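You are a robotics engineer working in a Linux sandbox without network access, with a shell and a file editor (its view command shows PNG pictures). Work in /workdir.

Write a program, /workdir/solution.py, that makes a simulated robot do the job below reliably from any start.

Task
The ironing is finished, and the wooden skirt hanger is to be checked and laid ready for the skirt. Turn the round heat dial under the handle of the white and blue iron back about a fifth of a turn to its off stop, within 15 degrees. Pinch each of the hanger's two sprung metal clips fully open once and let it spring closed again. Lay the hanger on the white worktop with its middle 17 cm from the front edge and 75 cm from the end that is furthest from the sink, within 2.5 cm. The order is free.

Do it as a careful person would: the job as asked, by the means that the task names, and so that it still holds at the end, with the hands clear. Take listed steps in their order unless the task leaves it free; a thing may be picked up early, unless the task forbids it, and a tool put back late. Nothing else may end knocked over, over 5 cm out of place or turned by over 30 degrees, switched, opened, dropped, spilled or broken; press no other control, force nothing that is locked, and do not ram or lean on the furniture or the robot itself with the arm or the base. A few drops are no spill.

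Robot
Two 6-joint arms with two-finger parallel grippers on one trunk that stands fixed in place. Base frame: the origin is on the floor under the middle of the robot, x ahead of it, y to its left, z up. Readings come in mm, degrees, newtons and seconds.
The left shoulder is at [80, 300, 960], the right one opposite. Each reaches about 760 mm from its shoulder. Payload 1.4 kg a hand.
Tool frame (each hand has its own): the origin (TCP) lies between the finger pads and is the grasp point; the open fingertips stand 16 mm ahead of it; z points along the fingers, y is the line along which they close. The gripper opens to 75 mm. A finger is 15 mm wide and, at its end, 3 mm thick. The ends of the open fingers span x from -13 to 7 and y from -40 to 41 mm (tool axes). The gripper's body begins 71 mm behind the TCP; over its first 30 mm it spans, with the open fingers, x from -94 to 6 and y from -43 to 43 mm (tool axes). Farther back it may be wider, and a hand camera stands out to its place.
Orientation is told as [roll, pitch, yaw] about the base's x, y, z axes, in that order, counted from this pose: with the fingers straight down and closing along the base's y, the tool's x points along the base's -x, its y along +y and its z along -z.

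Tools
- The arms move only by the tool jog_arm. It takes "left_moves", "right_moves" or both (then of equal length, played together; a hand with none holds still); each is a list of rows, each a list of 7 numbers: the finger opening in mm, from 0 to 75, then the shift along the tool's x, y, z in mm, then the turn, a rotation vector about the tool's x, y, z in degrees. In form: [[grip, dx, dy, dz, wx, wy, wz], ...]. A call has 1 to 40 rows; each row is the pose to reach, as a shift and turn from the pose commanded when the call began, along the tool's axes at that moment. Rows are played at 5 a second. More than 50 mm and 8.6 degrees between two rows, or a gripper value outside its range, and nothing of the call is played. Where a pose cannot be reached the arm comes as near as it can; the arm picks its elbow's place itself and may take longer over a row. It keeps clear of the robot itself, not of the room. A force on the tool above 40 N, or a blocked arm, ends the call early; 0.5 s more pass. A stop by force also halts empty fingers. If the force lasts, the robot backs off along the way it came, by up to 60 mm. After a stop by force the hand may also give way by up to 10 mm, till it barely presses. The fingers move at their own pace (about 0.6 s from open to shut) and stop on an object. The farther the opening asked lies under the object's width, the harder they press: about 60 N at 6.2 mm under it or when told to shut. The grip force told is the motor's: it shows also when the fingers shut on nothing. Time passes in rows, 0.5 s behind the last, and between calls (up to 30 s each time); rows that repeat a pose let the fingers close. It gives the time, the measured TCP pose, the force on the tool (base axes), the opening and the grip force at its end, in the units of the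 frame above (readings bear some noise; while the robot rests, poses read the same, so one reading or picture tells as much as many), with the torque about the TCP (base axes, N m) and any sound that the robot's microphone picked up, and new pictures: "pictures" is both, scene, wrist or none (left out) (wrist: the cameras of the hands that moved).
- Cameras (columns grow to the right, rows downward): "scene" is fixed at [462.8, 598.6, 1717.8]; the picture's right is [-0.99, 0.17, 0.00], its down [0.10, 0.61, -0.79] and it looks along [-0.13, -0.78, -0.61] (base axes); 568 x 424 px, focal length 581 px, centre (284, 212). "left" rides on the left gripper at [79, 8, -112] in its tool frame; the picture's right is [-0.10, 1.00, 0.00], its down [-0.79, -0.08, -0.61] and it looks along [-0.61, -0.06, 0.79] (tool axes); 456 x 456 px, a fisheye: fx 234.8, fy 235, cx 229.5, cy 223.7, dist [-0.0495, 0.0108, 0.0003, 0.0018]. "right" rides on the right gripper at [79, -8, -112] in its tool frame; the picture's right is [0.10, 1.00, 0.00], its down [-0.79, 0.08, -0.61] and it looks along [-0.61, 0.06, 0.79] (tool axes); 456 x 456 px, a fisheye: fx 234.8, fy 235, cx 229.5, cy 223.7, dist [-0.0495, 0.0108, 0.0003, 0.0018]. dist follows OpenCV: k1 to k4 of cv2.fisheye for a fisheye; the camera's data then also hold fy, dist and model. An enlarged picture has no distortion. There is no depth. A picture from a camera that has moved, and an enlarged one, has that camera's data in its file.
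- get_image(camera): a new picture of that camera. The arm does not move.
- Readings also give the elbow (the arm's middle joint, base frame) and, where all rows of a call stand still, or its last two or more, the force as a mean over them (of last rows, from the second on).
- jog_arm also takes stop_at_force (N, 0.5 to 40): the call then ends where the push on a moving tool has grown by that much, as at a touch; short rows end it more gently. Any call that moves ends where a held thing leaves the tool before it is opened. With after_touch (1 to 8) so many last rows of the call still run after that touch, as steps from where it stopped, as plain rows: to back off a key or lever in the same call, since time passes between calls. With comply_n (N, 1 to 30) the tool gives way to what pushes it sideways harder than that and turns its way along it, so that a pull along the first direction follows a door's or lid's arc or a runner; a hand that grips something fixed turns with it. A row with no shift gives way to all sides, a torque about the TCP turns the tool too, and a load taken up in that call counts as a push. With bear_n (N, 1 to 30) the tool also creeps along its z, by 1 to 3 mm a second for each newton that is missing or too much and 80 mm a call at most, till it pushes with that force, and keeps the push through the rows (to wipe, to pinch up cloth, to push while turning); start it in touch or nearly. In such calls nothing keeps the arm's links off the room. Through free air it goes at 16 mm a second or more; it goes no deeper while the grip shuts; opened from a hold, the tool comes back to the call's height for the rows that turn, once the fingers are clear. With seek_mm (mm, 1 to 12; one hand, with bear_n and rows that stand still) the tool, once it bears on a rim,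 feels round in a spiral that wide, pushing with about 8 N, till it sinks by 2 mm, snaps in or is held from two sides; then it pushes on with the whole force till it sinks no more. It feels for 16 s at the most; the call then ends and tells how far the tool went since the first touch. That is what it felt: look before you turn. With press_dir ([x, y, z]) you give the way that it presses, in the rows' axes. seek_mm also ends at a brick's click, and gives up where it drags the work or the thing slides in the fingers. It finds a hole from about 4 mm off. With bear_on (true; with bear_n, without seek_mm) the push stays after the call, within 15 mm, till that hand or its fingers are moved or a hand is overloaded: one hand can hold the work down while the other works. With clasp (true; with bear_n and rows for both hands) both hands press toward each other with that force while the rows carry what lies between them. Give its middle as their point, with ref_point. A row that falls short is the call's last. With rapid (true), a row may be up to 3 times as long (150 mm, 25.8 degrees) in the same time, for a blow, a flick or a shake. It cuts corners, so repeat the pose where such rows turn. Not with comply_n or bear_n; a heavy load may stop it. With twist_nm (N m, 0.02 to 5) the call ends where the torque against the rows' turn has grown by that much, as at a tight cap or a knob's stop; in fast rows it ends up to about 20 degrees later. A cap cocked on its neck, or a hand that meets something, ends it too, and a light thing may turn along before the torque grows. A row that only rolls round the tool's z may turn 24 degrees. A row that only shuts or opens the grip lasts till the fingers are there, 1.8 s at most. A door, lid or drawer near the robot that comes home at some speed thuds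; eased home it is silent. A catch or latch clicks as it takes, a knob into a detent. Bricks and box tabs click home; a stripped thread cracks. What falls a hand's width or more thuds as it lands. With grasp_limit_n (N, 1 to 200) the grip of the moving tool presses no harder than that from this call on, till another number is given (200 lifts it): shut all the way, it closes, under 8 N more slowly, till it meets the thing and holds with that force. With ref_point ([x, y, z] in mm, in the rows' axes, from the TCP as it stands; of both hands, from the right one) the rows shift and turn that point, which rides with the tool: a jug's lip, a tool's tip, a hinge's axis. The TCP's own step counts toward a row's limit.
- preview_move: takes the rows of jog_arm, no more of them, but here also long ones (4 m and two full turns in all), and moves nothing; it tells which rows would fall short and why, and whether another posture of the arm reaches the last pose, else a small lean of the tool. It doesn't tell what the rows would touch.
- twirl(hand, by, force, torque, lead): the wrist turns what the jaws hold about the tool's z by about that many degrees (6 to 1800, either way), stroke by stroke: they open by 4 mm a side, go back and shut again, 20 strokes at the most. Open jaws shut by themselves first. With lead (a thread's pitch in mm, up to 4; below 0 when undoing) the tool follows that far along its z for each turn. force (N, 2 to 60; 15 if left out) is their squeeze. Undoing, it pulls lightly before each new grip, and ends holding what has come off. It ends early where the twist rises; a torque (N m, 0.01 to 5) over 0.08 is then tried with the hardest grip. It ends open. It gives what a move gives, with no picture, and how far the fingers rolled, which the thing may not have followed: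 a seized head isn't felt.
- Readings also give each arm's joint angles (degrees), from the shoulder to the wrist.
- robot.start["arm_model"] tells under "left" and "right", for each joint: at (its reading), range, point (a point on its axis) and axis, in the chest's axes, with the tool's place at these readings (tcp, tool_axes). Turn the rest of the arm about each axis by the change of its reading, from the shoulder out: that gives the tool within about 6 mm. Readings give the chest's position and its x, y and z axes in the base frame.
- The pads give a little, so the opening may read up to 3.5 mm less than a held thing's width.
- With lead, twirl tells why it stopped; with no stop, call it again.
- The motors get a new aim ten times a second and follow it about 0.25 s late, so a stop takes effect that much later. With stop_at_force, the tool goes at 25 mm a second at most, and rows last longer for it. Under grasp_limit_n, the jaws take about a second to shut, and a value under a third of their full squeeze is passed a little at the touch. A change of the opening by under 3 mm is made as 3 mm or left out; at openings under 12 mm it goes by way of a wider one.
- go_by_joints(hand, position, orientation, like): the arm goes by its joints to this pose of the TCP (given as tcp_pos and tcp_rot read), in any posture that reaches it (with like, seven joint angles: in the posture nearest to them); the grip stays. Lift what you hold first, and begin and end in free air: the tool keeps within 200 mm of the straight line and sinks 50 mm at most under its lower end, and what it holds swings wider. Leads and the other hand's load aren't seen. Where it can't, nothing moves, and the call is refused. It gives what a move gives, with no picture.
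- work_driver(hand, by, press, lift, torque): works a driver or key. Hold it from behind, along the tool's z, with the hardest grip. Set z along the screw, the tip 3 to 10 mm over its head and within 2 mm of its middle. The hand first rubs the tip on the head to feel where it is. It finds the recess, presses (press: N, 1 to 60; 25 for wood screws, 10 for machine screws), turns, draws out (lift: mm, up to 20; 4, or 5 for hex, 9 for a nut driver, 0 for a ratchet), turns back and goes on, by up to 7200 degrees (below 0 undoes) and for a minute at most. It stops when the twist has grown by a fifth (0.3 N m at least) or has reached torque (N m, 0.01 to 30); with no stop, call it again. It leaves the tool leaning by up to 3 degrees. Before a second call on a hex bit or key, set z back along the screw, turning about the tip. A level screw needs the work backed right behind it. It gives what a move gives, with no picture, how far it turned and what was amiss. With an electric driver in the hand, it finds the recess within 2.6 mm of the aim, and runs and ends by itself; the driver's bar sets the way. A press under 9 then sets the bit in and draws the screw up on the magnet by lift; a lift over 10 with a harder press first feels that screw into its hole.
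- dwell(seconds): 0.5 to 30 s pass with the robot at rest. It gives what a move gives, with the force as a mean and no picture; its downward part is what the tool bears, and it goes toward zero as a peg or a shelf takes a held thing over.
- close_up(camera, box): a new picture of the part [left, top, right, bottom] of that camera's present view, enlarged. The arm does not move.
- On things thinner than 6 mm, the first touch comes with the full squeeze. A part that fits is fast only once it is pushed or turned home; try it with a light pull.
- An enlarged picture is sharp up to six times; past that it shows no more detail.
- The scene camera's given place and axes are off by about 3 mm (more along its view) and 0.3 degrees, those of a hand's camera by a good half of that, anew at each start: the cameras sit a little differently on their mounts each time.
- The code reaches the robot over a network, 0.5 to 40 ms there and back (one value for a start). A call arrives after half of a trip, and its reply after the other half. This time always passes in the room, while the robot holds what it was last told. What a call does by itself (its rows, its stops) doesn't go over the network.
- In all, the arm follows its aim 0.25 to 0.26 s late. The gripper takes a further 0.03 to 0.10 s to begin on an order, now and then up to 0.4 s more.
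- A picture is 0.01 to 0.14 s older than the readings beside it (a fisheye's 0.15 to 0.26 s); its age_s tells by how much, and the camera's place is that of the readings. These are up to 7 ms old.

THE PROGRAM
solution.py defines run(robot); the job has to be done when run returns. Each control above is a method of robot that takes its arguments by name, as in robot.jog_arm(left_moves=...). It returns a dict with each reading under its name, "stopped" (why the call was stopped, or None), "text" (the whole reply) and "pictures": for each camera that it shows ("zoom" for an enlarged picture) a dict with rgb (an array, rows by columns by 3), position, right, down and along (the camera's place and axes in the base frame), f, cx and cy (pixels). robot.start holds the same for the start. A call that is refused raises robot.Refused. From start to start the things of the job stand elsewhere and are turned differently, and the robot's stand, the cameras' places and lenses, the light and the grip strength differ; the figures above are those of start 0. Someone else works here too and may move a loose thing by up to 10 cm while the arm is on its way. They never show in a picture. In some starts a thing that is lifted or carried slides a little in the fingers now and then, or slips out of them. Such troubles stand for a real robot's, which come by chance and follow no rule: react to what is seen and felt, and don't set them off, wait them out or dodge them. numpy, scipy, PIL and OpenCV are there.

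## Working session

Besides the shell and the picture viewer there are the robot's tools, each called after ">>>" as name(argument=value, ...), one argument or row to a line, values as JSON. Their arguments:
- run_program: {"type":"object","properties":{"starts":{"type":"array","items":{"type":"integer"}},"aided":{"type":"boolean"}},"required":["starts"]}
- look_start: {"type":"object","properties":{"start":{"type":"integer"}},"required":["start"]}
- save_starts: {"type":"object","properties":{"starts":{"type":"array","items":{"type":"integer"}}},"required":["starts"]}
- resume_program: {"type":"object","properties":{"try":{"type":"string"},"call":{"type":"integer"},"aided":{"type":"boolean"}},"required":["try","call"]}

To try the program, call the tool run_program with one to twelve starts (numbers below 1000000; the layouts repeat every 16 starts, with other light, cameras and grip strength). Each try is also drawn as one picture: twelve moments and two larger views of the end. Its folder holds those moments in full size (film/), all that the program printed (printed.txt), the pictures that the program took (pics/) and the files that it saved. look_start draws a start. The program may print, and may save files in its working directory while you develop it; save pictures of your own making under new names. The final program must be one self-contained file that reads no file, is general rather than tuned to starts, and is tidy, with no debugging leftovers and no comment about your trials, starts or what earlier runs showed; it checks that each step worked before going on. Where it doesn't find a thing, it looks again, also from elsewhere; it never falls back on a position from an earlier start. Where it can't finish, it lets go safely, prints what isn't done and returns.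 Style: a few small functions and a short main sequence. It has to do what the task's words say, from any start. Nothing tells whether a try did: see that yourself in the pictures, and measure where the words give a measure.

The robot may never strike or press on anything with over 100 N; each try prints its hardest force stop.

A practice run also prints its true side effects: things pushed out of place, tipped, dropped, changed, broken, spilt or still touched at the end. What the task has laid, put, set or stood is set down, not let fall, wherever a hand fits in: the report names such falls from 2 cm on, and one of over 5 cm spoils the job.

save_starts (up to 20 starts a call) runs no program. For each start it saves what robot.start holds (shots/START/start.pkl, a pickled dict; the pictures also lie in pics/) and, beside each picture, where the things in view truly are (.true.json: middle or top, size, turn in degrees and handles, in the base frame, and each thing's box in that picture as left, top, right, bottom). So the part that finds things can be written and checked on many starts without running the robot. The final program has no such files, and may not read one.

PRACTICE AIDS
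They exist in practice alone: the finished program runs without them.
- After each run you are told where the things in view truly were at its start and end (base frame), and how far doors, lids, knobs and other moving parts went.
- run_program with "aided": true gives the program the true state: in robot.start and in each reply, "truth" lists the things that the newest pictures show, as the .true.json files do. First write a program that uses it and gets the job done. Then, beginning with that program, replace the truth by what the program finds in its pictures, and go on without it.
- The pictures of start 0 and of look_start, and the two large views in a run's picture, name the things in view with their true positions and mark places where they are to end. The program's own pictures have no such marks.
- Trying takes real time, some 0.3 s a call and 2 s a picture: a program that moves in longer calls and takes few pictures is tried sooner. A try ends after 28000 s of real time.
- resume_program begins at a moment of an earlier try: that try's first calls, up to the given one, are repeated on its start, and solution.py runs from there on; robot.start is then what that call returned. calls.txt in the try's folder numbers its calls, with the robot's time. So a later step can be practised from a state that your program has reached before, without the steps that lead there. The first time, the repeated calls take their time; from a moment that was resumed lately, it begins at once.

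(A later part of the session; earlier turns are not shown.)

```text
truly, at the end (base frame, mm): steam iron heat dial middle [625.0, -521.0, 1018.0], turned to 0.0 degrees (shut 0.0, open 270.0); skirt hanger left clip middle [635.0, 75.0, 923.0], turned to -0.0 degrees (shut 0.0, open 22.0); skirt hanger right clip middle [434.0, 163.0, 923.0], turned to -0.0 degrees (shut 0.0, open 22.0); skirt hanger middle [526.0, 100.0, 916.0], turned 156.0 degrees; white worktop top [530.0, -100.0, 910.0], turned -180.0 degrees; washer spin speed button middle [355.0, 511.0, 730.0], slid to -0.0 (shut 0.0, open 3.0); washer extra rinse button middle [355.0, 467.0, 730.0], slid to -0.0 (shut 0.0, open 3.0); washer start button middle [355.0, 423.0, 730.0], slid to -0.0 (shut 0.0, open 3.0); steam iron middle [619.0, -519.0, 1035.0], turned 160.0 degrees; detergent drawer middle [417.0, 660.0, 736.0], slid to 0.0 (shut 0.0, open 150.0)
truly, parts that move: steam iron heat dial turns from 0 (shut) to 270 (open) degrees: 70 at the start, -0 to 70 on the way, 0 at the end; skirt hanger left clip turns from 0 (shut) to 22 (open) degrees: -0 at the start, -0 to 22 on the way, -0 at the end; skirt hanger right clip turns from 0 (shut) to 22 (open) degrees: -0 at the start, -0 to 22 on the way, -0 at the end; washer programme dial turns from 0 (shut) to 300 (open) degrees: 0 at the start, 0 to 0 on the way, 0 at the end; washer start button slides from 0 (shut) to 3 (open) mm: -0 at the start, -0 to -0 on the way, -0 at the end; washer extra rinse button slides from 0 (shut) to 3 (open) mm: -0 at the start, -0 to -0 on the way, -0 at the end; washer spin speed button slides from 0 (shut) to 3 (open) mm: -0 at the start, -0 to -0 on the way, -0 at the end; bucket handle turns from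 0 (shut) to 200 (open) degrees: -0 at the start, -0 to -0 on the way, -0 at the end

start 1028: the program ran to its end; ended at 268 s after 140 calls; force stops 0; side effects: none; picture: runs/034_start1028/film.png
truly, at the start (base frame, mm): steam iron heat dial middle [625.0, -471.0, 1018.0], turned to 70.0 degrees (shut 0.0, open 270.0); skirt hanger left clip middle [606.0, -162.0, 923.0], turned to -0.0 degrees (shut 0.0, open 22.0); skirt hanger right clip middle [386.0, -162.0, 923.0], turned to -0.0 degrees (shut 0.0, open 22.0); skirt hanger middle [496.0, -183.0, 916.0], turned -180.0 degrees; white worktop top [530.0, -50.0, 910.0], turned -180.0 degrees; washer programme dial middle [349.0, 270.0, 754.0], turned to 0.0 degrees (shut 0.0, open 300.0); washer start button middle [355.0, 473.0, 730.0], slid to -0.0 (shut 0.0, open 3.0); washer extra rinse button middle [355.0, 517.0, 730.0], slid to -0.0 (shut 0.0, open 3.0); washer spin speed button middle [355.0, 561.0, 730.0], slid to -0.0 (shut 0.0, open 3.0); bucket handle middle [399.0, 81.0, 666.0], turned to -0.0 degrees (shut 0.0, open 200.0); boiler mains switch middle [261.0, -587.0, 1101.0], turned to 10.0 degrees (shut -10.0, open 10.0); steam iron middle [619.0, -469.0, 1035.0], turned 160.0 degrees; steam iron cord middle [671.0, -538.0, 918.0]; bucket middle [452.0, 5.0, 601.0], turned -180.0 degrees
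truly, at the end (base frame, mm): steam iron heat dial middle [625.0, -471.0, 1018.0], turned to 0.0 degrees (shut 0.0, open 270.0); skirt hanger left clip middle [649.0, 136.0, 923.0], turned to -0.0 degrees (shut 0.0, open 22.0); skirt hanger right clip middle [438.0, 198.0, 923.0], turned to -0.0 degrees (shut 0.0, open 22.0); skirt hanger middle [538.0, 147.0, 916.0], turned 164.0 degrees; white worktop top [530.0, -50.0, 910.0], turned -180.0 degrees; washer extra rinse button middle [355.0, 517.0, 730.0], slid to -0.0 (shut 0.0, open 3.0); washer spin speed button middle [355.0, 561.0, 730.0], slid to -0.0 (shut 0.0, open 3.0); washer start button middle [355.0, 473.0, 730.0], slid to -0.0 (shut 0.0, open 3.0); steam iron middle [619.0, -469.0, 1035.0], turned 160.0 degrees; washer programme dial middle [349.0, 270.0, 754.0], turned to 0.0 degrees (shut 0.0, open 300.0); detergent drawer middle [417.0, 710.0, 736.0], slid to 0.0 (shut 0.0, open 150.0); steam iron cord middle [671.0, -538.0, 918.0]
truly, parts that move: steam iron heat dial turns from 0 (shut) to 270 (open) degrees: 70 at the start, -0 to 70 on the way, 0 at the end; skirt hanger left clip turns from 0 (shut) to 22 (open) degrees: -0 at the start, -0 to 22 on the way, -0 at the end; skirt hanger right clip turns from 0 (shut) to 22 (open) degrees: -0 at the start, -0 to 22 on the way, -0 at the end; washer programme dial turns from 0 (shut) to 300 (open) degrees: 0 at the start, 0 to 0 on the way, 0 at the end; washer start button slides from 0 (shut) to 3 (open) mm: -0 at the start, -0 to -0 on the way, -0 at the end; washer extra rinse button slides from 0 (shut) to 3 (open) mm: -0 at the start, -0 to -0 on the way, -0 at the end; washer spin speed button slides from 0 (shut) to 3 (open) mm: -0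 at the start, -0 to -0 on the way, -0 at the end; bucket handle turns from 0 (shut) to 200 (open) degrees: -0 at the start, -0 to -0 on the way, -0 at the end
Trouble in the step 'pinch both clips': the hanger is no longer where it was seen

start 1029: the program ran to its end; ended at 305 s after 159 calls; force stops 0; side effects: none; picture: runs/034_start1029/film.png
truly, at the start (base frame, mm): steam iron heat dial middle [625.0, -521.0, 1018.0], turned to 70.0 degrees (shut 0.0, open 270.0); skirt hanger left clip middle [619.0, -261.0, 923.0], turned to -0.0 degrees (shut 0.0, open 22.0); skirt hanger right clip middle [399.0, -261.0, 923.0], turned to -0.0 degrees (shut 0.0, open 22.0); skirt hanger middle [509.0, -282.0, 916.0], turned -180.0 degrees; white worktop top [530.0, -100.0, 910.0], turned -180.0 degrees; washer programme dial middle [349.0, 220.0, 754.0], turned to 0.0 degrees (shut 0.0, open 300.0); washer start button middle [355.0, 423.0, 730.0], slid to -0.0 (shut 0.0, open 3.0); washer extra rinse button middle [355.0, 467.0, 730.0], slid to -0.0 (shut 0.0, open 3.0); washer spin speed button middle [355.0, 511.0, 730.0], slid to -0.0 (shut 0.0, open 3.0); bucket handle middle [399.0, 31.0, 666.0], turned to -0.0 degrees (shut 0.0, open 200.0); boiler mains switch middle [261.0, -637.0, 1101.0], turned to 10.0 degrees (shut -10.0, open 10.0); detergent drawer middle [417.0, 660.0, 736.0], slid to 0.0 (shut 0.0, open 150.0); bucket middle [452.0, -45.0, 601.0], turned -180.0 degrees; steam iron middle [619.0, -519.0, 1035.0], turned 160.0 degrees
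truly, at the end (base frame, mm): steam iron heat dial middle [625.0, -521.0, 1018.0], turned to 0.0 degrees (shut 0.0, open 270.0); skirt hanger left clip middle [642.0, 84.0, 923.0], turned to -0.0 degrees (shut 0.0, open 22.0); skirt hanger right clip middle [437.0, 163.0, 923.0], turned to -0.0 degrees (shut 0.0, open 22.0); skirt hanger middle [532.0, 104.0, 916.0], turned 159.0 degrees; white worktop top [530.0, -100.0, 910.0], turned -180.0 degrees; washer spin speed button middle [355.0, 511.0, 730.0], slid to -0.0 (shut 0.0, open 3.0); washer extra rinse button middle [355.0, 467.0, 730.0], slid to -0.0 (shut 0.0, open 3.0); washer start button middle [355.0, 423.0, 730.0], slid to -0.0 (shut 0.0, open 3.0); steam iron middle [619.0, -519.0, 1035.0], turned 160.0 degrees; detergent drawer middle [417.0, 660.0, 736.0], slid to 0.0 (shut 0.0, open 150.0)
truly, parts that move: steam iron heat dial turns from 0 (shut) to 270 (open) degrees: 70 at the start, -0 to 70 on the way, 0 at the end; skirt hanger left clip turns from 0 (shut) to 22 (open) degrees: -0 at the start, -0 to 22 on the way, -0 at the end; skirt hanger right clip turns from 0 (shut) to 22 (open) degrees: -0 at the start, -0 to 22 on the way, -0 at the end; washer programme dial turns from 0 (shut) to 300 (open) degrees: 0 at the start, 0 to 0 on the way, 0 at the end; washer start button slides from 0 (shut) to 3 (open) mm: -0 at the start, -0 to -0 on the way, -0 at the end; washer extra rinse button slides from 0 (shut) to 3 (open) mm: -0 at the start, -0 to -0 on the way, -0 at the end; washer spin speed button slides from 0 (shut) to 3 (open) mm: -0 at the start, -0 to -0 on the way, -0 at the end; bucket handle turns from 0 (shut) to 200 (open) degrees: -0 at the start, -0 to -0 on the way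, -0 at the end
Trouble in the step 'pinch both clips': the hanger is no longer where it was seen
Trouble in the step 'pinch both clips': the left arm stopped in row 8 (left hand): the held thing left the tool; the commanded pose is now the measured one

start 1030: the program ran to its end; ended at 252 s after 132 calls; force stops 0; side effects: none; picture: runs/034_start1030/film.png
truly, at the start (base frame, mm): steam iron heat dial middle [575.0, -571.0, 1018.0], turned to 70.0 degrees (shut 0.0, open 270.0); skirt hanger left clip middle [562.0, -155.0, 923.0], turned to -0.0 degrees (shut 0.0, open 22.0); skirt hanger right clip middle [342.0, -155.0, 923.0], turned to -0.0 degrees (shut 0.0, open 22.0); skirt hanger middle [452.0, -176.0, 916.0], turned -180.0 degrees; white worktop top [480.0, -150.0, 910.0], turned -180.0 degrees; washer programme dial middle [299.0, 170.0, 754.0], turned to 0.0 degrees (shut 0.0, open 300.0); washer start button middle [305.0, 373.0, 730.0], slid to -0.0 (shut 0.0, open 3.0); washer extra rinse button middle [305.0, 417.0, 730.0], slid to -0.0 (shut 0.0, open 3.0); washer spin speed button middle [305.0, 461.0, 730.0], slid to -0.0 (shut 0.0, open 3.0); steam iron middle [569.0, -569.0, 1035.0], turned 160.0 degrees; detergent drawer middle [367.0, 610.0, 736.0], slid to 0.0 (shut 0.0, open 150.0); steam iron cord middle [621.0, -638.0, 918.0]; handkerchief middle [718.0, 422.0, 918.0], its own corners [[817.0, 533.0, 919.0], [610.0, 518.0, 918.0], [619.0, 311.0, 918.0], [826.0, 324.0, 918.0]], 100% lying open
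truly, at the end (base frame, mm): steam iron heat dial middle [575.0, -571.0, 1018.0], turned to 0.0 degrees (shut 0.0, open 270.0); skirt hanger left clip middle [588.0, 19.0, 923.0], turned to -0.0 degrees (shut 0.0, open 22.0); skirt hanger right clip middle [399.0, 131.0, 923.0], turned to -0.0 degrees (shut 0.0, open 22.0); skirt hanger middle [483.0, 57.0, 916.0], turned 149.0 degrees; white worktop top [480.0, -150.0, 910.0], turned -180.0 degrees; washer spin speed button middle [305.0, 461.0, 730.0], slid to -0.0 (shut 0.0, open 3.0); washer extra rinse button middle [305.0, 417.0, 730.0], slid to -0.0 (shut 0.0, open 3.0); detergent drawer middle [367.0, 610.0, 736.0], slid to 0.0 (shut 0.0, open 150.0); washer start button middle [305.0, 373.0, 730.0], slid to -0.0 (shut 0.0, open 3.0); steam iron middle [569.0, -569.0, 1035.0], turned 160.0 degrees
truly, parts that move: steam iron heat dial turns from 0 (shut) to 270 (open) degrees: 70 at the start, -0 to 70 on the way, 0 at the end; skirt hanger left clip turns from 0 (shut) to 22 (open) degrees: -0 at the start, -0 to 22 on the way, -0 at the end; skirt hanger right clip turns from 0 (shut) to 22 (open) degrees: -0 at the start, -0 to 22 on the way, -0 at the end; washer programme dial turns from 0 (shut) to 300 (open) degrees: 0 at the start, 0 to 0 on the way, 0 at the end; washer start button slides from 0 (shut) to 3 (open) mm: -0 at the start, -0 to -0 on the way, -0 at the end; washer extra rinse button slides from 0 (shut) to 3 (open) mm: -0 at the start, -0 to -0 on the way, -0 at the end; washer spin speed button slides from 0 (shut) to 3 (open) mm: -0 at the start, -0 to -0 on the way, -0 at the end; detergent drawer slides from 0 (shut) to 150 (open) mm: 0 at the start, 0 to 0 on the way, 0 at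 the end

start 1031: the program ran to its end; ended at 207 s after 108 calls; force stops 0; side effects: none; picture: runs/034_start1031/film.png
truly, at the start (base frame, mm): steam iron heat dial middle [575.0, -571.0, 1018.0], turned to 70.0 degrees (shut 0.0, open 270.0); skirt hanger left clip middle [595.0, -148.0, 923.0], turned to -0.0 degrees (shut 0.0, open 22.0); skirt hanger right clip middle [375.0, -148.0, 923.0], turned to -0.0 degrees (shut 0.0, open 22.0); skirt hanger middle [485.0, -169.0, 916.0], turned -180.0 degrees; white worktop top [480.0, -150.0, 910.0], turned -180.0 degrees; washer programme dial middle [299.0, 170.0, 754.0], turned to 0.0 degrees (shut 0.0, open 300.0); washer start button middle [305.0, 373.0, 730.0], slid to -0.0 (shut 0.0, open 3.0); washer extra rinse button middle [305.0, 417.0, 730.0], slid to -0.0 (shut 0.0, open 3.0); washer spin speed button middle [305.0, 461.0, 730.0], slid to -0.0 (shut 0.0, open 3.0); steam iron middle [569.0, -569.0, 1035.0], turned 160.0 degrees; detergent drawer middle [367.0, 610.0, 736.0], slid to 0.0 (shut 0.0, open 150.0); steam iron cord middle [621.0, -638.0, 918.0]; handkerchief middle [718.0, 422.0, 918.0], its own corners [[817.0, 533.0, 919.0], [610.0, 518.0, 918.0], [619.0, 311.0, 918.0], [826.0, 324.0, 918.0]], 100% lying open
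truly, at the end (base frame, mm): steam iron heat dial middle [575.0, -571.0, 1018.0], turned to 0.0 degrees (shut 0.0, open 270.0); skirt hanger left clip middle [585.0, 7.0, 923.0], turned to -0.0 degrees (shut 0.0, open 22.0); skirt hanger right clip middle [397.0, 121.0, 923.0], turned to -0.0 degrees (shut 0.0, open 22.0); skirt hanger middle [480.0, 46.0, 916.0], turned 149.0 degrees; white worktop top [480.0, -150.0, 910.0], turned -180.0 degrees; washer spin speed button middle [305.0, 461.0, 730.0], slid to -0.0 (shut 0.0, open 3.0); washer extra rinse button middle [305.0, 417.0, 730.0], slid to -0.0 (shut 0.0, open 3.0); washer start button middle [305.0, 373.0, 730.0], slid to -0.0 (shut 0.0, open 3.0); detergent drawer middle [367.0, 610.0, 736.0], slid to 0.0 (shut 0.0, open 150.0); steam iron middle [569.0, -569.0, 1035.0], turned 160.0 degrees; boiler mains switch middle [211.0, -687.0, 1101.0], turned to 10.0 degrees (shut -10.0, open 10.0)
truly, parts that move: steam iron heat dial turns from 0 (shut) to 270 (open) degrees: 70 at the start, -0 to 70 on the way, 0 at the end; skirt hanger left clip turns from 0 (shut) to 22 (open) degrees: -0 at the start, -0 to 22 on the way, -0 at the end; skirt hanger right clip turns from 0 (shut) to 22 (open) degrees: -0 at the start, -0 to 22 on the way, -0 at the end; washer programme dial turns from 0 (shut) to 300 (open) degrees: 0 at the start, 0 to 0 on the way, 0 at the end; washer start button slides from 0 (shut) to 3 (open) mm: -0 at the start, -0 to -0 on the way, -0 at the end; washer extra rinse button slides from 0 (shut) to 3 (open) mm: -0 at the start, -0 to -0 on the way, -0 at the end; washer spin speed button slides from 0 (shut) to 3 (open) mm: -0 at the start, -0 to -0 on the way, -0 at the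 end; detergent drawer slides from 0 (shut) to 150 (open) mm: 0 at the start, 0 to 0 on the way, 0 at the end

start 1032: the program ran to its end; ended at 565 s after 241 calls; force stops 0; side effects: none; picture: runs/034_start1032/film.png
truly, at the start (base frame, mm): steam iron heat dial middle [575.0, -571.0, 1018.0], turned to 70.0 degrees (shut 0.0, open 270.0); skirt hanger left clip middle [565.0, -177.0, 923.0], turned to -0.0 degrees (shut 0.0, open 22.0); skirt hanger right clip middle [345.0, -177.0, 923.0], turned to -0.0 degrees (shut 0.0, open 22.0); skirt hanger middle [455.0, -198.0, 916.0], turned -180.0 degrees; white worktop top [480.0, -150.0, 910.0], turned -180.0 degrees; washer programme dial middle [299.0, 170.0, 754.0], turned to 0.0 degrees (shut 0.0, open 300.0); washer start button middle [305.0, 373.0, 730.0], slid to -0.0 (shut 0.0, open 3.0); washer extra rinse button middle [305.0, 417.0, 730.0], slid to -0.0 (shut 0.0, open 3.0); washer spin speed button middle [305.0, 461.0, 730.0], slid to -0.0 (shut 0.0, open 3.0); steam iron middle [569.0, -569.0, 1035.0], turned 160.0 degrees; detergent drawer middle [367.0, 610.0, 736.0], slid to 0.0 (shut 0.0, open 150.0); steam iron cord middle [621.0, -638.0, 918.0]; handkerchief middle [718.0, 422.0, 918.0], its own corners [[817.0, 533.0, 919.0], [610.0, 518.0, 918.0], [619.0, 311.0, 918.0], [826.0, 324.0, 918.0]], 100% lying open
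truly, at the end (base frame, mm): steam iron heat dial middle [575.0, -571.0, 1018.0], turned to 70.0 degrees (shut 0.0, open 270.0); skirt hanger left clip middle [585.0, 22.0, 923.0], turned to -0.0 degrees (shut 0.0, open 22.0); skirt hanger right clip middle [392.0, 128.0, 923.0], turned to -0.0 degrees (shut 0.0, open 22.0); skirt hanger middle [479.0, 57.0, 916.0], turned 151.0 degrees; white worktop top [480.0, -150.0, 910.0], turned -180.0 degrees; washer spin speed button middle [305.0, 461.0, 730.0], slid to -0.0 (shut 0.0, open 3.0); washer extra rinse button middle [305.0, 417.0, 730.0], slid to -0.0 (shut 0.0, open 3.0); washer start button middle [305.0, 373.0, 730.0], slid to -0.0 (shut 0.0, open 3.0); detergent drawer middle [367.0, 610.0, 736.0], slid to 0.0 (shut 0.0, open 150.0); steam iron middle [569.0, -569.0, 1035.0], turned 160.0 degrees; boiler mains switch middle [211.0, -687.0, 1101.0], turned to 10.0 degrees (shut -10.0, open 10.0)
truly, parts that move: steam iron heat dial turns from 0 (shut) to 270 (open) degrees: 70 at the start, 70 to 70 on the way, 70 at the end; skirt hanger left clip turns from 0 (shut) to 22 (open) degrees: -0 at the start, -0 to 22 on the way, -0 at the end; skirt hanger right clip turns from 0 (shut) to 22 (open) degrees: -0 at the start, -0 to 22 on the way, -0 at the end; washer programme dial turns from 0 (shut) to 300 (open) degrees: 0 at the start, 0 to 0 on the way, 0 at the end; washer start button slides from 0 (shut) to 3 (open) mm: -0 at the start, -0 to -0 on the way, -0 at the end; washer extra rinse button slides from 0 (shut) to 3 (open) mm: -0 at the start, -0 to -0 on the way, -0 at the end; washer spin speed button slides from 0 (shut) to 3 (open) mm: -0 at the start, -0 to -0 on the way, -0 at the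 end; detergent drawer slides from 0 (shut) to 150 (open) mm: 0 at the start, 0 to 0 on the way, 0 at the end
Trouble in the step 'turn the iron's dial off': the iron was not found
Trouble in the step 'turn the iron's dial off': the iron was not found
Trouble in the step 'turn the iron's dial off': the iron was not found
Trouble in the step 'turn the iron's dial off': the iron was not found
Trouble in the step 'turn the iron's dial off': the iron was not found
Trouble in the step 'turn the iron's dial off': the iron was not found
Trouble in the step 'turn the iron's dial off': the iron was not found
NOT DONE: turn the iron's dial off

start 1033: the program ran to its end; ended at 207 s after 111 calls; force stops 0; side effects: none; picture: runs/034_start1033/film.png
truly, at the start (base frame, mm): steam iron heat dial middle [575.0, -521.0, 1018.0], turned to 70.0 degrees (shut 0.0, open 270.0); skirt hanger left clip middle [567.0, -176.0, 923.0], turned to -0.0 degrees (shut 0.0, open 22.0); skirt hanger right clip middle [347.0, -176.0, 923.0], turned to -0.0 degrees (shut 0.0, open 22.0); skirt hanger middle [457.0, -197.0, 916.0], turned -180.0 degrees; white worktop top [480.0, -100.0, 910.0], turned -180.0 degrees; washer extra rinse button middle [305.0, 467.0, 730.0], slid to -0.0 (shut 0.0, open 3.0); washer start button middle [305.0, 423.0, 730.0], slid to -0.0 (shut 0.0, open 3.0); washer spin speed button middle [305.0, 511.0, 730.0], slid to -0.0 (shut 0.0, open 3.0); steam iron middle [569.0, -519.0, 1035.0], turned 160.0 degrees; washer programme dial middle [299.0, 220.0, 754.0], turned to 0.0 degrees (shut 0.0, open 300.0); detergent drawer middle [367.0, 660.0, 736.0], slid to 0.0 (shut 0.0, open 150.0); steam iron cord middle [621.0,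 -588.0, 918.0]
truly, at the end (base frame, mm): steam iron heat dial middle [575.0, -521.0, 1018.0], turned to 0.0 degrees (shut 0.0, open 270.0); skirt hanger left clip middle [592.0, 80.0, 923.0], turned to -0.0 degrees (shut 0.0, open 22.0); skirt hanger right clip middle [392.0, 171.0, 923.0], turned to -0.0 degrees (shut 0.0, open 22.0); skirt hanger middle [483.0, 107.0, 916.0], turned 155.0 degrees; white worktop top [480.0, -100.0, 910.0], turned -180.0 degrees; washer spin speed button middle [305.0, 511.0, 730.0], slid to -0.0 (shut 0.0, open 3.0); washer extra rinse button middle [305.0, 467.0, 730.0], slid to -0.0 (shut 0.0, open 3.0); washer start button middle [305.0, 423.0, 730.0], slid to -0.0 (shut 0.0, open 3.0); steam iron middle [569.0, -519.0, 1035.0], turned 160.0 degrees; detergent drawer middle [367.0, 660.0, 736.0], slid to 0.0 (shut 0.0, open 150.0); steam iron cord middle [621.0, -588.0, 918.0]; washer programme dial middle [299.0, 220.0, 754.0], turned to 0.0 degrees (shut 0.0, open 300.0)
truly, parts that move: steam iron heat dial turns from 0 (shut) to 270 (open) degrees: 70 at the start, -0 to 70 on the way, 0 at the end; skirt hanger left clip turns from 0 (shut) to 22 (open) degrees: -0 at the start, -0 to 22 on the way, -0 at the end; skirt hanger right clip turns from 0 (shut) to 22 (open) degrees: -0 at the start, -0 to 22 on the way, -0 at the end; washer extra rinse button slides from 0 (shut) to 3 (open) mm: -0 at the start, -0 to -0 on the way, -0 at the end; washer start button slides from 0 (shut) to 3 (open) mm: -0 at the start, -0 to -0 on the way, -0 at the end; washer spin speed button slides from 0 (shut) to 3 (open) mm: -0 at the start, -0 to -0 on the way, -0 at the end; washer programme dial turns from 0 (shut) to 300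 (open) degrees: 0 at the start, 0 to 0 on the way, 0 at the end; detergent drawer slides from 0 (shut) to 150 (open) mm: 0 at the start, 0 to 0 on the way, 0 at the end

start 1034: the program ran to its end; ended at 306 s after 157 calls; force stops 0; side effects: none; picture: runs/034_start1034/film.png
truly, at the start (base frame, mm): steam iron heat dial middle [575.0, -521.0, 1018.0], turned to 70.0 degrees (shut 0.0, open 270.0); skirt hanger left clip middle [581.0, -158.0, 923.0], turned to -0.0 degrees (shut 0.0, open 22.0); skirt hanger right clip middle [361.0, -158.0, 923.0], turned to -0.0 degrees (shut 0.0, open 22.0); skirt hanger middle [471.0, -179.0, 916.0], turned -180.0 degrees; white worktop top [480.0, -100.0, 910.0], turned -180.0 degrees; boiler mains switch middle [211.0, -637.0, 1101.0], turned to 10.0 degrees (shut -10.0, open 10.0); washer programme dial middle [299.0, 220.0, 754.0], turned to 0.0 degrees (shut 0.0, open 300.0); washer start button middle [305.0, 423.0, 730.0], slid to -0.0 (shut 0.0, open 3.0); washer extra rinse button middle [305.0, 467.0, 730.0], slid to -0.0 (shut 0.0, open 3.0); steam iron middle [569.0, -519.0, 1035.0], turned 160.0 degrees; washer spin speed button middle [305.0, 511.0, 730.0], slid to -0.0 (shut 0.0, open 3.0); steam iron cord middle [621.0, -588.0, 918.0]
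truly, at the end (base frame, mm): steam iron heat dial middle [575.0, -521.0, 1018.0], turned to 0.0 degrees (shut 0.0, open 270.0); skirt hanger left clip middle [587.0, 74.0, 923.0], turned to -0.0 degrees (shut 0.0, open 22.0); skirt hanger right clip middle [388.0, 169.0, 923.0], turned to -0.0 degrees (shut 0.0, open 22.0); skirt hanger middle [478.0, 103.0, 916.0], turned 154.0 degrees; white worktop top [480.0, -100.0, 910.0], turned -180.0 degrees; washer spin speed button middle [305.0, 511.0, 730.0], slid to -0.0 (shut 0.0, open 3.0); washer extra rinse button middle [305.0, 467.0, 730.0], slid to -0.0 (shut 0.0, open 3.0); washer start button middle [305.0, 423.0, 730.0], slid to -0.0 (shut 0.0, open 3.0); steam iron middle [569.0, -519.0, 1035.0], turned 160.0 degrees; detergent drawer middle [367.0, 660.0, 736.0], slid to 0.0 (shut 0.0, open 150.0); washer programme dial middle [299.0, 220.0, 754.0], turned to 0.0 degrees (shut 0.0, open 300.0); steam iron cord middle [621.0, -588.0, 918.0]
truly, parts that move: steam iron heat dial turns from 0 (shut) to 270 (open) degrees: 70 at the start, -0 to 70 on the way, 0 at the end; skirt hanger left clip turns from 0 (shut) to 22 (open) degrees: -0 at the start, -0 to 22 on the way, -0 at the end; skirt hanger right clip turns from 0 (shut) to 22 (open) degrees: -0 at the start, -0 to 22 on the way, -0 at the end; boiler mains switch turns from -10 (shut) to 10 (open) degrees: 10 at the start, 10 to 10 on the way, 10 at the end; washer programme dial turns from 0 (shut) to 300 (open) degrees: 0 at the start, 0 to 0 on the way, 0 at the end; washer start button slides from 0 (shut) to 3 (open) mm: -0 at the start, -0 to -0 on the way, -0 at the end; washer extra rinse button slides from 0 (shut) to 3 (open) mm: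 -0 at the start, -0 to -0 on the way, -0 at the end; washer spin speed button slides from 0 (shut) to 3 (open) mm: -0 at the start, -0 to -0 on the way, -0 at the end
Trouble in the step 'pinch both clips': the left arm stopped in row 7 (left hand): the held thing left the tool; the commanded pose is now the measured one

start 1035: the program ran to its end; ended at 233 s after 120 calls; force stops 0; side effects: none; picture: runs/034_start1035/film.png
truly, at the start (base frame, mm): steam iron heat dial middle [575.0, -571.0, 1018.0], turned to 70.0 degrees (shut 0.0, open 270.0); skirt hanger left clip middle [554.0, -148.0, 923.0], turned to -0.0 degrees (shut 0.0, open 22.0); skirt hanger right clip middle [334.0, -148.0, 923.0], turned to -0.0 degrees (shut 0.0, open 22.0); skirt hanger middle [444.0, -169.0, 916.0], turned -180.0 degrees; white worktop top [480.0, -150.0, 910.0], turned -180.0 degrees; washer programme dial middle [299.0, 170.0, 754.0], turned to 0.0 degrees (shut 0.0, open 300.0); washer start button middle [305.0, 373.0, 730.0], slid to -0.0 (shut 0.0, open 3.0); washer extra rinse button middle [305.0, 417.0, 730.0], slid to -0.0 (shut 0.0, open 3.0); washer spin speed button middle [305.0, 461.0, 730.0], slid to -0.0 (shut 0.0, open 3.0); steam iron middle [569.0, -569.0, 1035.0], turned 160.0 degrees; steam iron cord middle [621.0, -638.0, 918.0]; detergent drawer middle [367.0, 610.0, 736.0], slid to 0.0 (shut 0.0, open 150.0); handkerchief middle [718.0, 422.0, 918.0], its own corners [[817.0, 533.0, 919.0], [610.0, 518.0, 918.0], [619.0, 311.0, 918.0], [826.0, 324.0, 918.0]], 100% lying open
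truly, at the end (base frame, mm): steam iron heat dial middle [575.0, -571.0, 1018.0], turned to 0.0 degrees (shut 0.0, open 270.0); skirt hanger left clip middle [589.0, 15.0, 923.0], turned to -0.0 degrees (shut 0.0, open 22.0); skirt hanger right clip middle [399.0, 126.0, 923.0], turned to -0.0 degrees (shut 0.0, open 22.0); skirt hanger middle [483.0, 52.0, 916.0], turned 150.0 degrees; white worktop top [480.0, -150.0, 910.0], turned -180.0 degrees; washer spin speed button middle [305.0, 461.0, 730.0], slid to -0.0 (shut 0.0, open 3.0); washer extra rinse button middle [305.0, 417.0, 730.0], slid to -0.0 (shut 0.0, open 3.0); washer start button middle [305.0, 373.0, 730.0], slid to -0.0 (shut 0.0, open 3.0); detergent drawer middle [367.0, 610.0, 736.0], slid to 0.0 (shut 0.0, open 150.0); steam iron middle [569.0, -569.0, 1035.0], turned 160.0 degrees; boiler mains switch middle [211.0, -687.0, 1101.0], turned to 10.0 degrees (shut -10.0, open 10.0)
truly, parts that move: steam iron heat dial turns from 0 (shut) to 270 (open) degrees: 70 at the start, -0 to 70 on the way, 0 at the end; skirt hanger left clip turns from 0 (shut) to 22 (open) degrees: -0 at the start, -0 to 22 on the way, -0 at the end; skirt hanger right clip turns from 0 (shut) to 22 (open) degrees: -0 at the start, -0 to 22 on the way, -0 at the end; washer programme dial turns from 0 (shut) to 300 (open) degrees: 0 at the start, 0 to 0 on the way, 0 at the end; washer start button slides from 0 (shut) to 3 (open) mm: -0 at the start, -0 to -0 on the way, -0 at the end; washer extra rinse button slides from 0 (shut) to 3 (open) mm: -0 at the start, -0 to -0 on the way, -0 at the end; washer spin speed button slides from 0 (shut) to 3 (open) mm: -0 at the start, -0 to -0 on the way, -0 at the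 end; detergent drawer slides from 0 (shut) to 150 (open) mm: 0 at the start, 0 to 0 on the way, 0 at the end
Trouble in the step 'pinch both clips': the hanger is no longer where it was seen
```

```bash
cd /workdir && ls runs/034_start1032/pics | head -40 && cat runs/034_start1032/printed.txt && cat src/30_iron.py
```

```text
000_left.json
000_left.png
000_right.json
000_right.png
000_scene.json
000_scene.png
002_scene.json
002_scene.png
007_scene.json
007_scene.png
011_left.json
011_left.png
019_right.json
019_right.png
030_scene.json
030_scene.png
034_scene.json
034_scene.png
038_left.json
038_left.png
046_right.json
046_right.png
057_scene.json
057_scene.png
060_scene.json
060_scene.png
064_left.json
064_left.png
072_right.json
072_right.png
082_scene.json
082_scene.png
085_scene.json
085_scene.png
088_left.json
088_left.png
096_right.json
096_right.png
106_scene.json
106_scene.png
Trouble in the step 'turn the iron's dial off': the iron was not found
Trouble in the step 'turn the iron's dial off': the iron was not found
Trouble in the step 'turn the iron's dial off': the iron was not found
Trouble in the step 'turn the iron's dial off': the iron was not found
Trouble in the step 'turn the iron's dial off': the iron was not found
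Trouble in the step 'turn the iron's dial off': the iron was not found
Trouble in the step 'turn the iron's dial off': the iron was not found
NOT DONE: turn the iron's dial off
# ---------------------------------------------------------------- the iron
# Its frame: the origin is the middle of the dial's face; seen from the handle, x points to
# the right, y up to the iron's tip and z out of the dial. It stands on its heel.

IRON_LEAN = 9.0                             # degrees by which the dial faces downward
DIAL_HEIGHT = 108.3
TANK_SEEN = np.array([-14.3, 16.7, -24.1])  # where the middle of the blue tank shows from the side
BUTTON_SEEN = np.array([2.6, 56.4, 71.0])   # the same of the blue steam button on the handle


def blueness(pic):
    r, g, b = channels(pic)
    return (np.minimum(g, b) - r) / (np.maximum(g, b) + 15) * (b > 0.8 * g)


def iron_axes(yaw):
    return spin(yaw * Z) @ np.column_stack([X, Z, -Y]) @ spin(IRON_LEAN * X)


def find_iron(pic):
    """The iron's frame from the blue tank and button in a scene picture, or None."""
    parts = blobs(blueness(pic) > 0.13, 8)
    if len(parts) < 2:
        return None
    offsets = [iron_axes(0) @ point for point in (TANK_SEEN, BUTTON_SEEN)]
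    tank, button = (on_plane(pic, part.mean(0), (TOP + DIAL_HEIGHT + offset[2]) * Z)
                    for part, offset in zip(parts, offsets))
    seen, known = button - tank, offsets[1] - offsets[0]
    if abs(np.linalg.norm(seen) - np.linalg.norm(known)) > 20:
        return None
    yaw = np.degrees(np.arctan2(seen[1], seen[0]) - np.arctan2(known[1], known[0]))
    return button - spin(yaw * Z) @ offsets[1], iron_axes(yaw)
```

```bash
cd /workdir && cat src/10_base.py src/20_arm.py && cat dev/use.py && cat dev/lib.py | head -80
```

```text
from contextlib import suppress

import cv2
import numpy as np
from scipy.ndimage import gaussian_filter1d, map_coordinates
from scipy.optimize import least_squares
from scipy.signal import find_peaks
from scipy.spatial.transform import Rotation

X, Y, Z = np.eye(3)
TOP = 910.0                                 # height of the worktop


class Trouble(Exception):
    """A step did not work."""


# ---------------------------------------------------------------- geometry

def unit(v):
    return np.asarray(v, float) / np.linalg.norm(v)


def spin(vector):
    """Rotation matrix of a rotation vector in degrees."""
    return Rotation.from_rotvec(np.asarray(vector, float), degrees=True).as_matrix()


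def turn_of(matrix):
    return Rotation.from_matrix(matrix).as_rotvec(degrees=True)


def project(pic, points):
    """Pixels at which a picture shows points of the base frame."""
    d = np.asarray(points, float) - pic["position"]
    x, y, z = d @ pic["right"], d @ pic["down"], d @ pic["along"]
    if pic.get("model") == "fisheye":
        r = np.hypot(x, y) + 1e-9
        t = np.arctan2(r, z)
        scale = t * np.polyval([*pic["dist"][::-1], 1], t * t) / r
    else:
        scale = 1 / np.maximum(z, 1e-3)
    return np.stack([pic["cx"] + pic["f"] * x * scale, pic["cy"] + pic.get("fy", pic["f"]) * y * scale], -1)


def rays(pic, pixels):
    """Unit lines of sight through pixels."""
    xy = (np.asarray(pixels, float) - [pic["cx"], pic["cy"]]) / [pic["f"], pic.get("fy", pic["f"])]
    z = np.ones_like(xy[..., :1])
    if pic.get("model") == "fisheye":
        r = t = np.linalg.norm(xy, axis=-1, keepdims=True) + 1e-9
        for _ in range(8):
            t = r / np.polyval([*pic["dist"][::-1], 1], t * t)
        xy, z = xy * np.sin(t) / r, np.cos(t)
    d = xy[..., :1] * pic["right"] + xy[..., 1:] * pic["down"] + z * pic["along"]
    return d / np.linalg.norm(d, axis=-1, keepdims=True)


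def on_plane(pic, pixels, point, normal=Z):
    """Where the lines of sight through pixels meet a plane."""
    d = rays(pic, pixels)
    return pic["position"] + d * ((point - pic["position"]) @ normal / (d @ normal))[..., None]


def crossing(sights, guess):
    """The point on the last of some lines of sight that best fits the others and, much less so, a guess."""
    eye, way = sights[-1]
    slants = [(np.cross(w, way), np.cross(w, e - eye)) for e, w in sights] + [(0.1 * way, 0.1 * (guess - eye))]
    return eye + way * sum(a @ b for a, b in slants) / sum(a @ a for a, _ in slants)


def sample(image, pixels):
    return map_coordinates(image, [pixels[..., 1], pixels[..., 0]], order=1, cval=0.0)


def blobs(mask, least):
    """The pixels of each connected part of a mask, the largest part first."""
    _, labels, stats, _ = cv2.connectedComponentsWithStats(mask.astype(np.uint8))
    order = 1 + np.argsort(-stats[1:, 4])
    return [np.argwhere(labels == k)[:, ::-1].astype(float) for k in order if stats[k, 4] >= least]


def channels(pic, blur=0.7):
    return cv2.GaussianBlur(pic["rgb"].astype(np.float32), (0, 0), blur).transpose(2, 0, 1)


def enlarge(robot, camera, pic, points):
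    """A new, enlarged picture of the given points."""
    height, width = pic["rgb"].shape[:2]
    size = np.array([width, height])
    pixels = project(pic, points)
    half = size * np.clip((np.ptp(pixels, axis=0) / size).max(), 1 / 6, 0.9) / 2
    middle = np.clip((pixels.min(0) + pixels.max(0)) / 2, half, size - half)
    box = [int(v) for v in (*(middle - half), *(middle + half))]
    return robot.close_up(camera=camera, box=box)["pictures"]["zoom"]


def picture(robot, camera):
    return robot.get_image(camera=camera)["pictures"][camera]


# -------------------------------------------------------------------- arms

JOINTS = [0, 1, 3, 4, 5, 6]                 # the third reading is a joint that these arms lack
STICTION = np.array([0.16, 0.58, 0.28, 0.25, 0.23, 0.15])     # degrees by which a moving joint trails
REACHING = np.array([0, 40, 90, 20, 90, 0.0])                 # the posture from which others are sought
FOLDED = np.array([0, 4, 90, 85, 90, 0.0])  # joint angles that hold a hand above and before the worktop's edge
ASIDE = {"left": np.array([-70, 4, 90, 85, 90, 0.0]), "right": np.array([-15, 2, 30, 85, 90, 0.0])}
OVERLOOK = {"left": np.array([30, 10, 60, 85, 90, 0.0]), "right": np.array([20, 10, 60, 85, 90, 0.0])}


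class Arm:
    """One arm: its kinematics, and moves that allow for the friction in its joints."""

    def __init__(self, robot, side):
        model, chest = robot.start["arm_model"][side], np.array(robot.start["chest position"])
        self.robot, self.side, self.grip = robot, side, 75.0
        self.zero, self.range, self.axes = (np.array(model[k])[JOINTS] for k in ("at", "range", "axis"))
        self.points = np.array(model["point"])[JOINTS] + chest
        self.home = np.array(model["tcp"]) + chest, spin(turn_of(np.array(model["tool_axes"]).T))
        self.read(robot.start)
        self.aim, self.bias, self.heard_thud = self.q.copy(), np.zeros(6), False

    def read(self, reply):
        self.pos = np.array(reply[f"{self.side}_tcp_pos"])
        angles = reply[f"{self.side}_tcp_rot"]
        self.rot = Rotation.from_euler("xyz", angles, degrees=True).as_matrix() * [-1, 1, -1]
        self.width = reply[f"{self.side}_grip_width"]
        self.q = self.solve(self.pos, self.rot, np.array(reply[f"{self.side}_joint angles"])[JOINTS])[0]

    def pose(self, q):
        """Position and axes of the tool at these joint angles, and the Jacobian there."""
        rot, shift, points, axes = np.eye(3), np.zeros(3), [], []
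        for point, axis, step in zip(self.points, self.axes, spin(self.axes * (q - self.zero)[:, None])):
            points.append(rot @ point + shift)
            axes.append(rot @ axis)
            shift, rot = shift + rot @ (point - step @ point), rot @ step
        pos = rot @ self.home[0] + shift
        return pos, rot @ self.home[1], np.vstack([np.radians(np.cross(axes, pos - points).T), np.transpose(axes)])

    def solve(self, pos, rot, q=REACHING):
        """Joint angles for a pose, and whether they reach it."""
        q = np.array(q, float)
        for _ in range(40):
            here, axes, jacobian = self.pose(q)
            error = np.r_[pos - here, turn_of(rot @ axes.T)]
            if np.linalg.norm(error) < 0.01:
                break
            step = np.linalg.solve(jacobian.T @ jacobian + 1e-3 * np.eye(6), jacobian.T @ error)
            q = np.clip(q + step / max(1, abs(step).max() / 20), *self.range.T)
        return q, np.linalg.norm(error) < 0.5

    def slack(self, pos, rot):
        """Degrees left to the nearest joint limit at a pose, or -1 out of reach."""
        q, reached = self.solve(pos, rot)
        return abs(self.range - q[:, None]).min() if reached else -1

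    def send(self, aims):
        """Play joint aims as rows."""
        for first in range(0, len(aims), 40):
            part = aims[first:first + 40]
            pos, rot, _ = self.pose(self.aim)
            rows = [[self.grip, *(rot.T @ (p - pos)).tolist(), *turn_of(rot.T @ r).tolist()]
                    for p, r, _ in map(self.pose, part)]
            try:
                reply = self.robot.jog_arm(**{f"{self.side}_moves": rows})
            except self.robot.Refused as refusal:
                raise Trouble(f"a move of the {self.side} arm was refused: {refusal}") from refusal
            self.read(reply)
            self.aim, self.heard_thud = part[-1], "thud" in reply["text"]
            DBG.reply(self, reply)
            if reply["stopped"] or "out of reach" in reply["text"]:
                self.aim, self.bias = self.q.copy(), np.zeros(6)
                raise Trouble(f"the {self.side} arm {reply['stopped'] or 'fell short'}")

    def follow(self, path, touching=False):
        """Go through joint angles, leading each joint by what it trails. In free air, learn from the miss."""
        lead, last, aims = np.clip(self.aim - self.q - self.bias, -STICTION, STICTION), self.q, []
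        for q in path:
            moving = abs(q - last) > 0.04
            lead = np.where(moving, np.sign(q - last) * STICTION, lead)
            last = np.where(moving, q, last)
            aims.append(np.clip(last + lead + self.bias, *(self.range + [0.3, -0.3]).T))
        relax = np.linspace(self.aim, aims[0], 2 + int(self.gap(self.aim, aims[0]) / 20))[1:-1]
        self.send([*relax, *aims, aims[-1]])
        if not touching:
            if self.gap(self.q, last) > 30:
                raise Trouble(f"the {self.side} arm was held up")
            self.bias = np.clip(self.bias + 0.3 * (last - self.q), -2, 2)

    def gap(self, a, b):
        """How far apart the tool is at two sets of joint angles, a degree of turn counting as 5 mm."""
        (p, r, _), (q, s, _) = self.pose(a), self.pose(b)
        return max(np.linalg.norm(p - q), 5 * np.linalg.norm(turn_of(r @ s.T)))

    def goal(self, pos, rot, near=REACHING):
        """Joint angles for a pose that has to be reached."""
        q, reached = self.solve(pos, rot, near)
        if not reached:
            raise Trouble(f"a pose is out of the {self.side} arm's reach")
        return q

    def swing(self, q):
        """Go to joint angles by turning all joints evenly."""
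        path = np.linspace(self.q, q, 21)
        self.follow(self.q + (q - self.q) * eased(20 * max(map(self.gap, path, path[1:])) / 25)[:, None])

    def travel(self, q):
        """Go to joint angles the safe way: fold up, turn the shoulder, reach out."""
        for via in (np.r_[self.q[0], FOLDED[1:]], np.r_[q[0], FOLDED[1:]], q):
            if abs(via - self.q).max() > 3 and abs(q - self.q).max() > 3:
                self.swing(via)

    def slide(self, places, rot=None, step=15, touching=False):
        """Go through one or more places along straight lines, by about `step` mm a row."""
        rot = self.rot if rot is None else rot
        path, start, turn = [self.q], self.pos, turn_of(rot @ self.rot.T)
        for end in np.atleast_2d(places):
            for t in eased(max(np.linalg.norm(end - start) / step, np.linalg.norm(turn) / min(4, step))):
                path.append(self.goal(start + t * (end - start), spin((t - 1) * turn) @ rot, path[-1]))
            start, turn = end, np.zeros(3)
        self.follow(path[1:], touching)

    def fingers(self, opening):
        """Open or shut the fingers with the arm at rest; gives their measured opening."""
        self.grip = float(opening)
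        self.send([self.aim] * 4)
        return self.width

    def holds_bar(self):
        return self.grip == 0 and 11 < self.fingers(0) < 20

    def check_hold(self):
        if not self.holds_bar():
            raise Trouble(f"the hanger is not in the {self.side} hand")


def eased(rows):
    """Fractions of a move, row by row, that begin and end slowly."""
    rows = int(np.ceil(rows))
    steps = np.r_[0.5, np.ones(max(rows - 1, 0)), 0.6, 0.3]
    return np.cumsum(steps) / steps.sum()


import glob,sys,pickle
sys.path.insert(0,'/workdir/dev')
for f in sorted(glob.glob('/workdir/src/[0-8]*.py')): exec(compile(open(f).read(),f,'exec'))
from mont import mont
import lib
def draw(im,pic,P,c=(0,255,255),s=1,closed=False):
    cv2.polylines(im,[np.int32(((project(pic,P)+.5)*s-.5)*16)],closed,c,1,cv2.LINE_AA,4)
def dots(im,px,c=(0,0,255),s=1,r=1):
    for p in np.reshape(px,(-1,2)): cv2.circle(im,tuple(np.int32(((p+.5)*s-.5)*16).tolist()),r*16,c,-1,cv2.LINE_AA,4)
def bgr(pic,s=1): return cv2.resize(np.ascontiguousarray(pic['rgb'][:,:,::-1]),None,fx=s,fy=s,interpolation=cv2.INTER_CUBIC)
import builtins; print=builtins.print
import json,pickle,cv2,numpy as np
def load(i):
    d=pickle.load(open(f'/workdir/shots/{i}/start.pkl','rb'))
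    T={}
    for c in ['left','right','scene']:
        for t in json.load(open(f'/workdir/shots/{i}/pics/000_{c}.true.json'))['things']: T[t['name']]=t
    return d,T
def pic(path):
    p=json.load(open(path.replace('.png','.json')))
    p={k:(np.array(v) if isinstance(v,list) else v) for k,v in p.items()}
    p['rgb']=cv2.imread(path)[:,:,::-1].copy()
    return p
def proj(p,X):
    X=np.asarray(X,float); d=X-p['position']
    x,y,z=d@p['right'],d@p['down'],d@p['along']
    if p.get('model')=='fisheye':
        r=np.hypot(x,y)+1e-9; t=np.arctan2(r,z); k=p['dist']
        td=t*(1+k[0]*t**2+k[1]*t**4+k[2]*t**6+k[3]*t**8)
        return np.stack([p['cx']+p['f']*td*x/r,p['cy']+p['fy']*td*y/r],-1)
    return np.stack([p['cx']+p['f']*x/z,p['cy']+p['f']*y/z],-1)
def rectify(p,o,u,v,w,h,s=1.0):
    a,b=np.meshgrid(np.arange(w)/s,np.arange(h)/s)
    X=np.array(o)+a[...,None]*np.array(u)+b[...,None]*np.array(v)
    m=proj(p,X).astype(np.float32)
    return cv2.remap(p['rgb'],m[...,0],m[...,1],cv2.INTER_LINEAR)
def truecam(i):
    d,T=load(i); p=dict(d['pictures']['scene'])
    r=[]
    for t in json.load(open(f'/workdir/shots/{i}/pics/000_scene.true.json'))['things']:
        if 'box' in t and t['name'] in ('steam iron heat dial','skirt hanger left clip','skirt hanger right clip'):
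            b=np.array(t['box']); r.append((b[:2]+b[2:])/2-proj(p,t['centre']))
    r=np.mean(r,0); p['cx']+=r[0]; p['cy']+=r[1]
    return p,T
```

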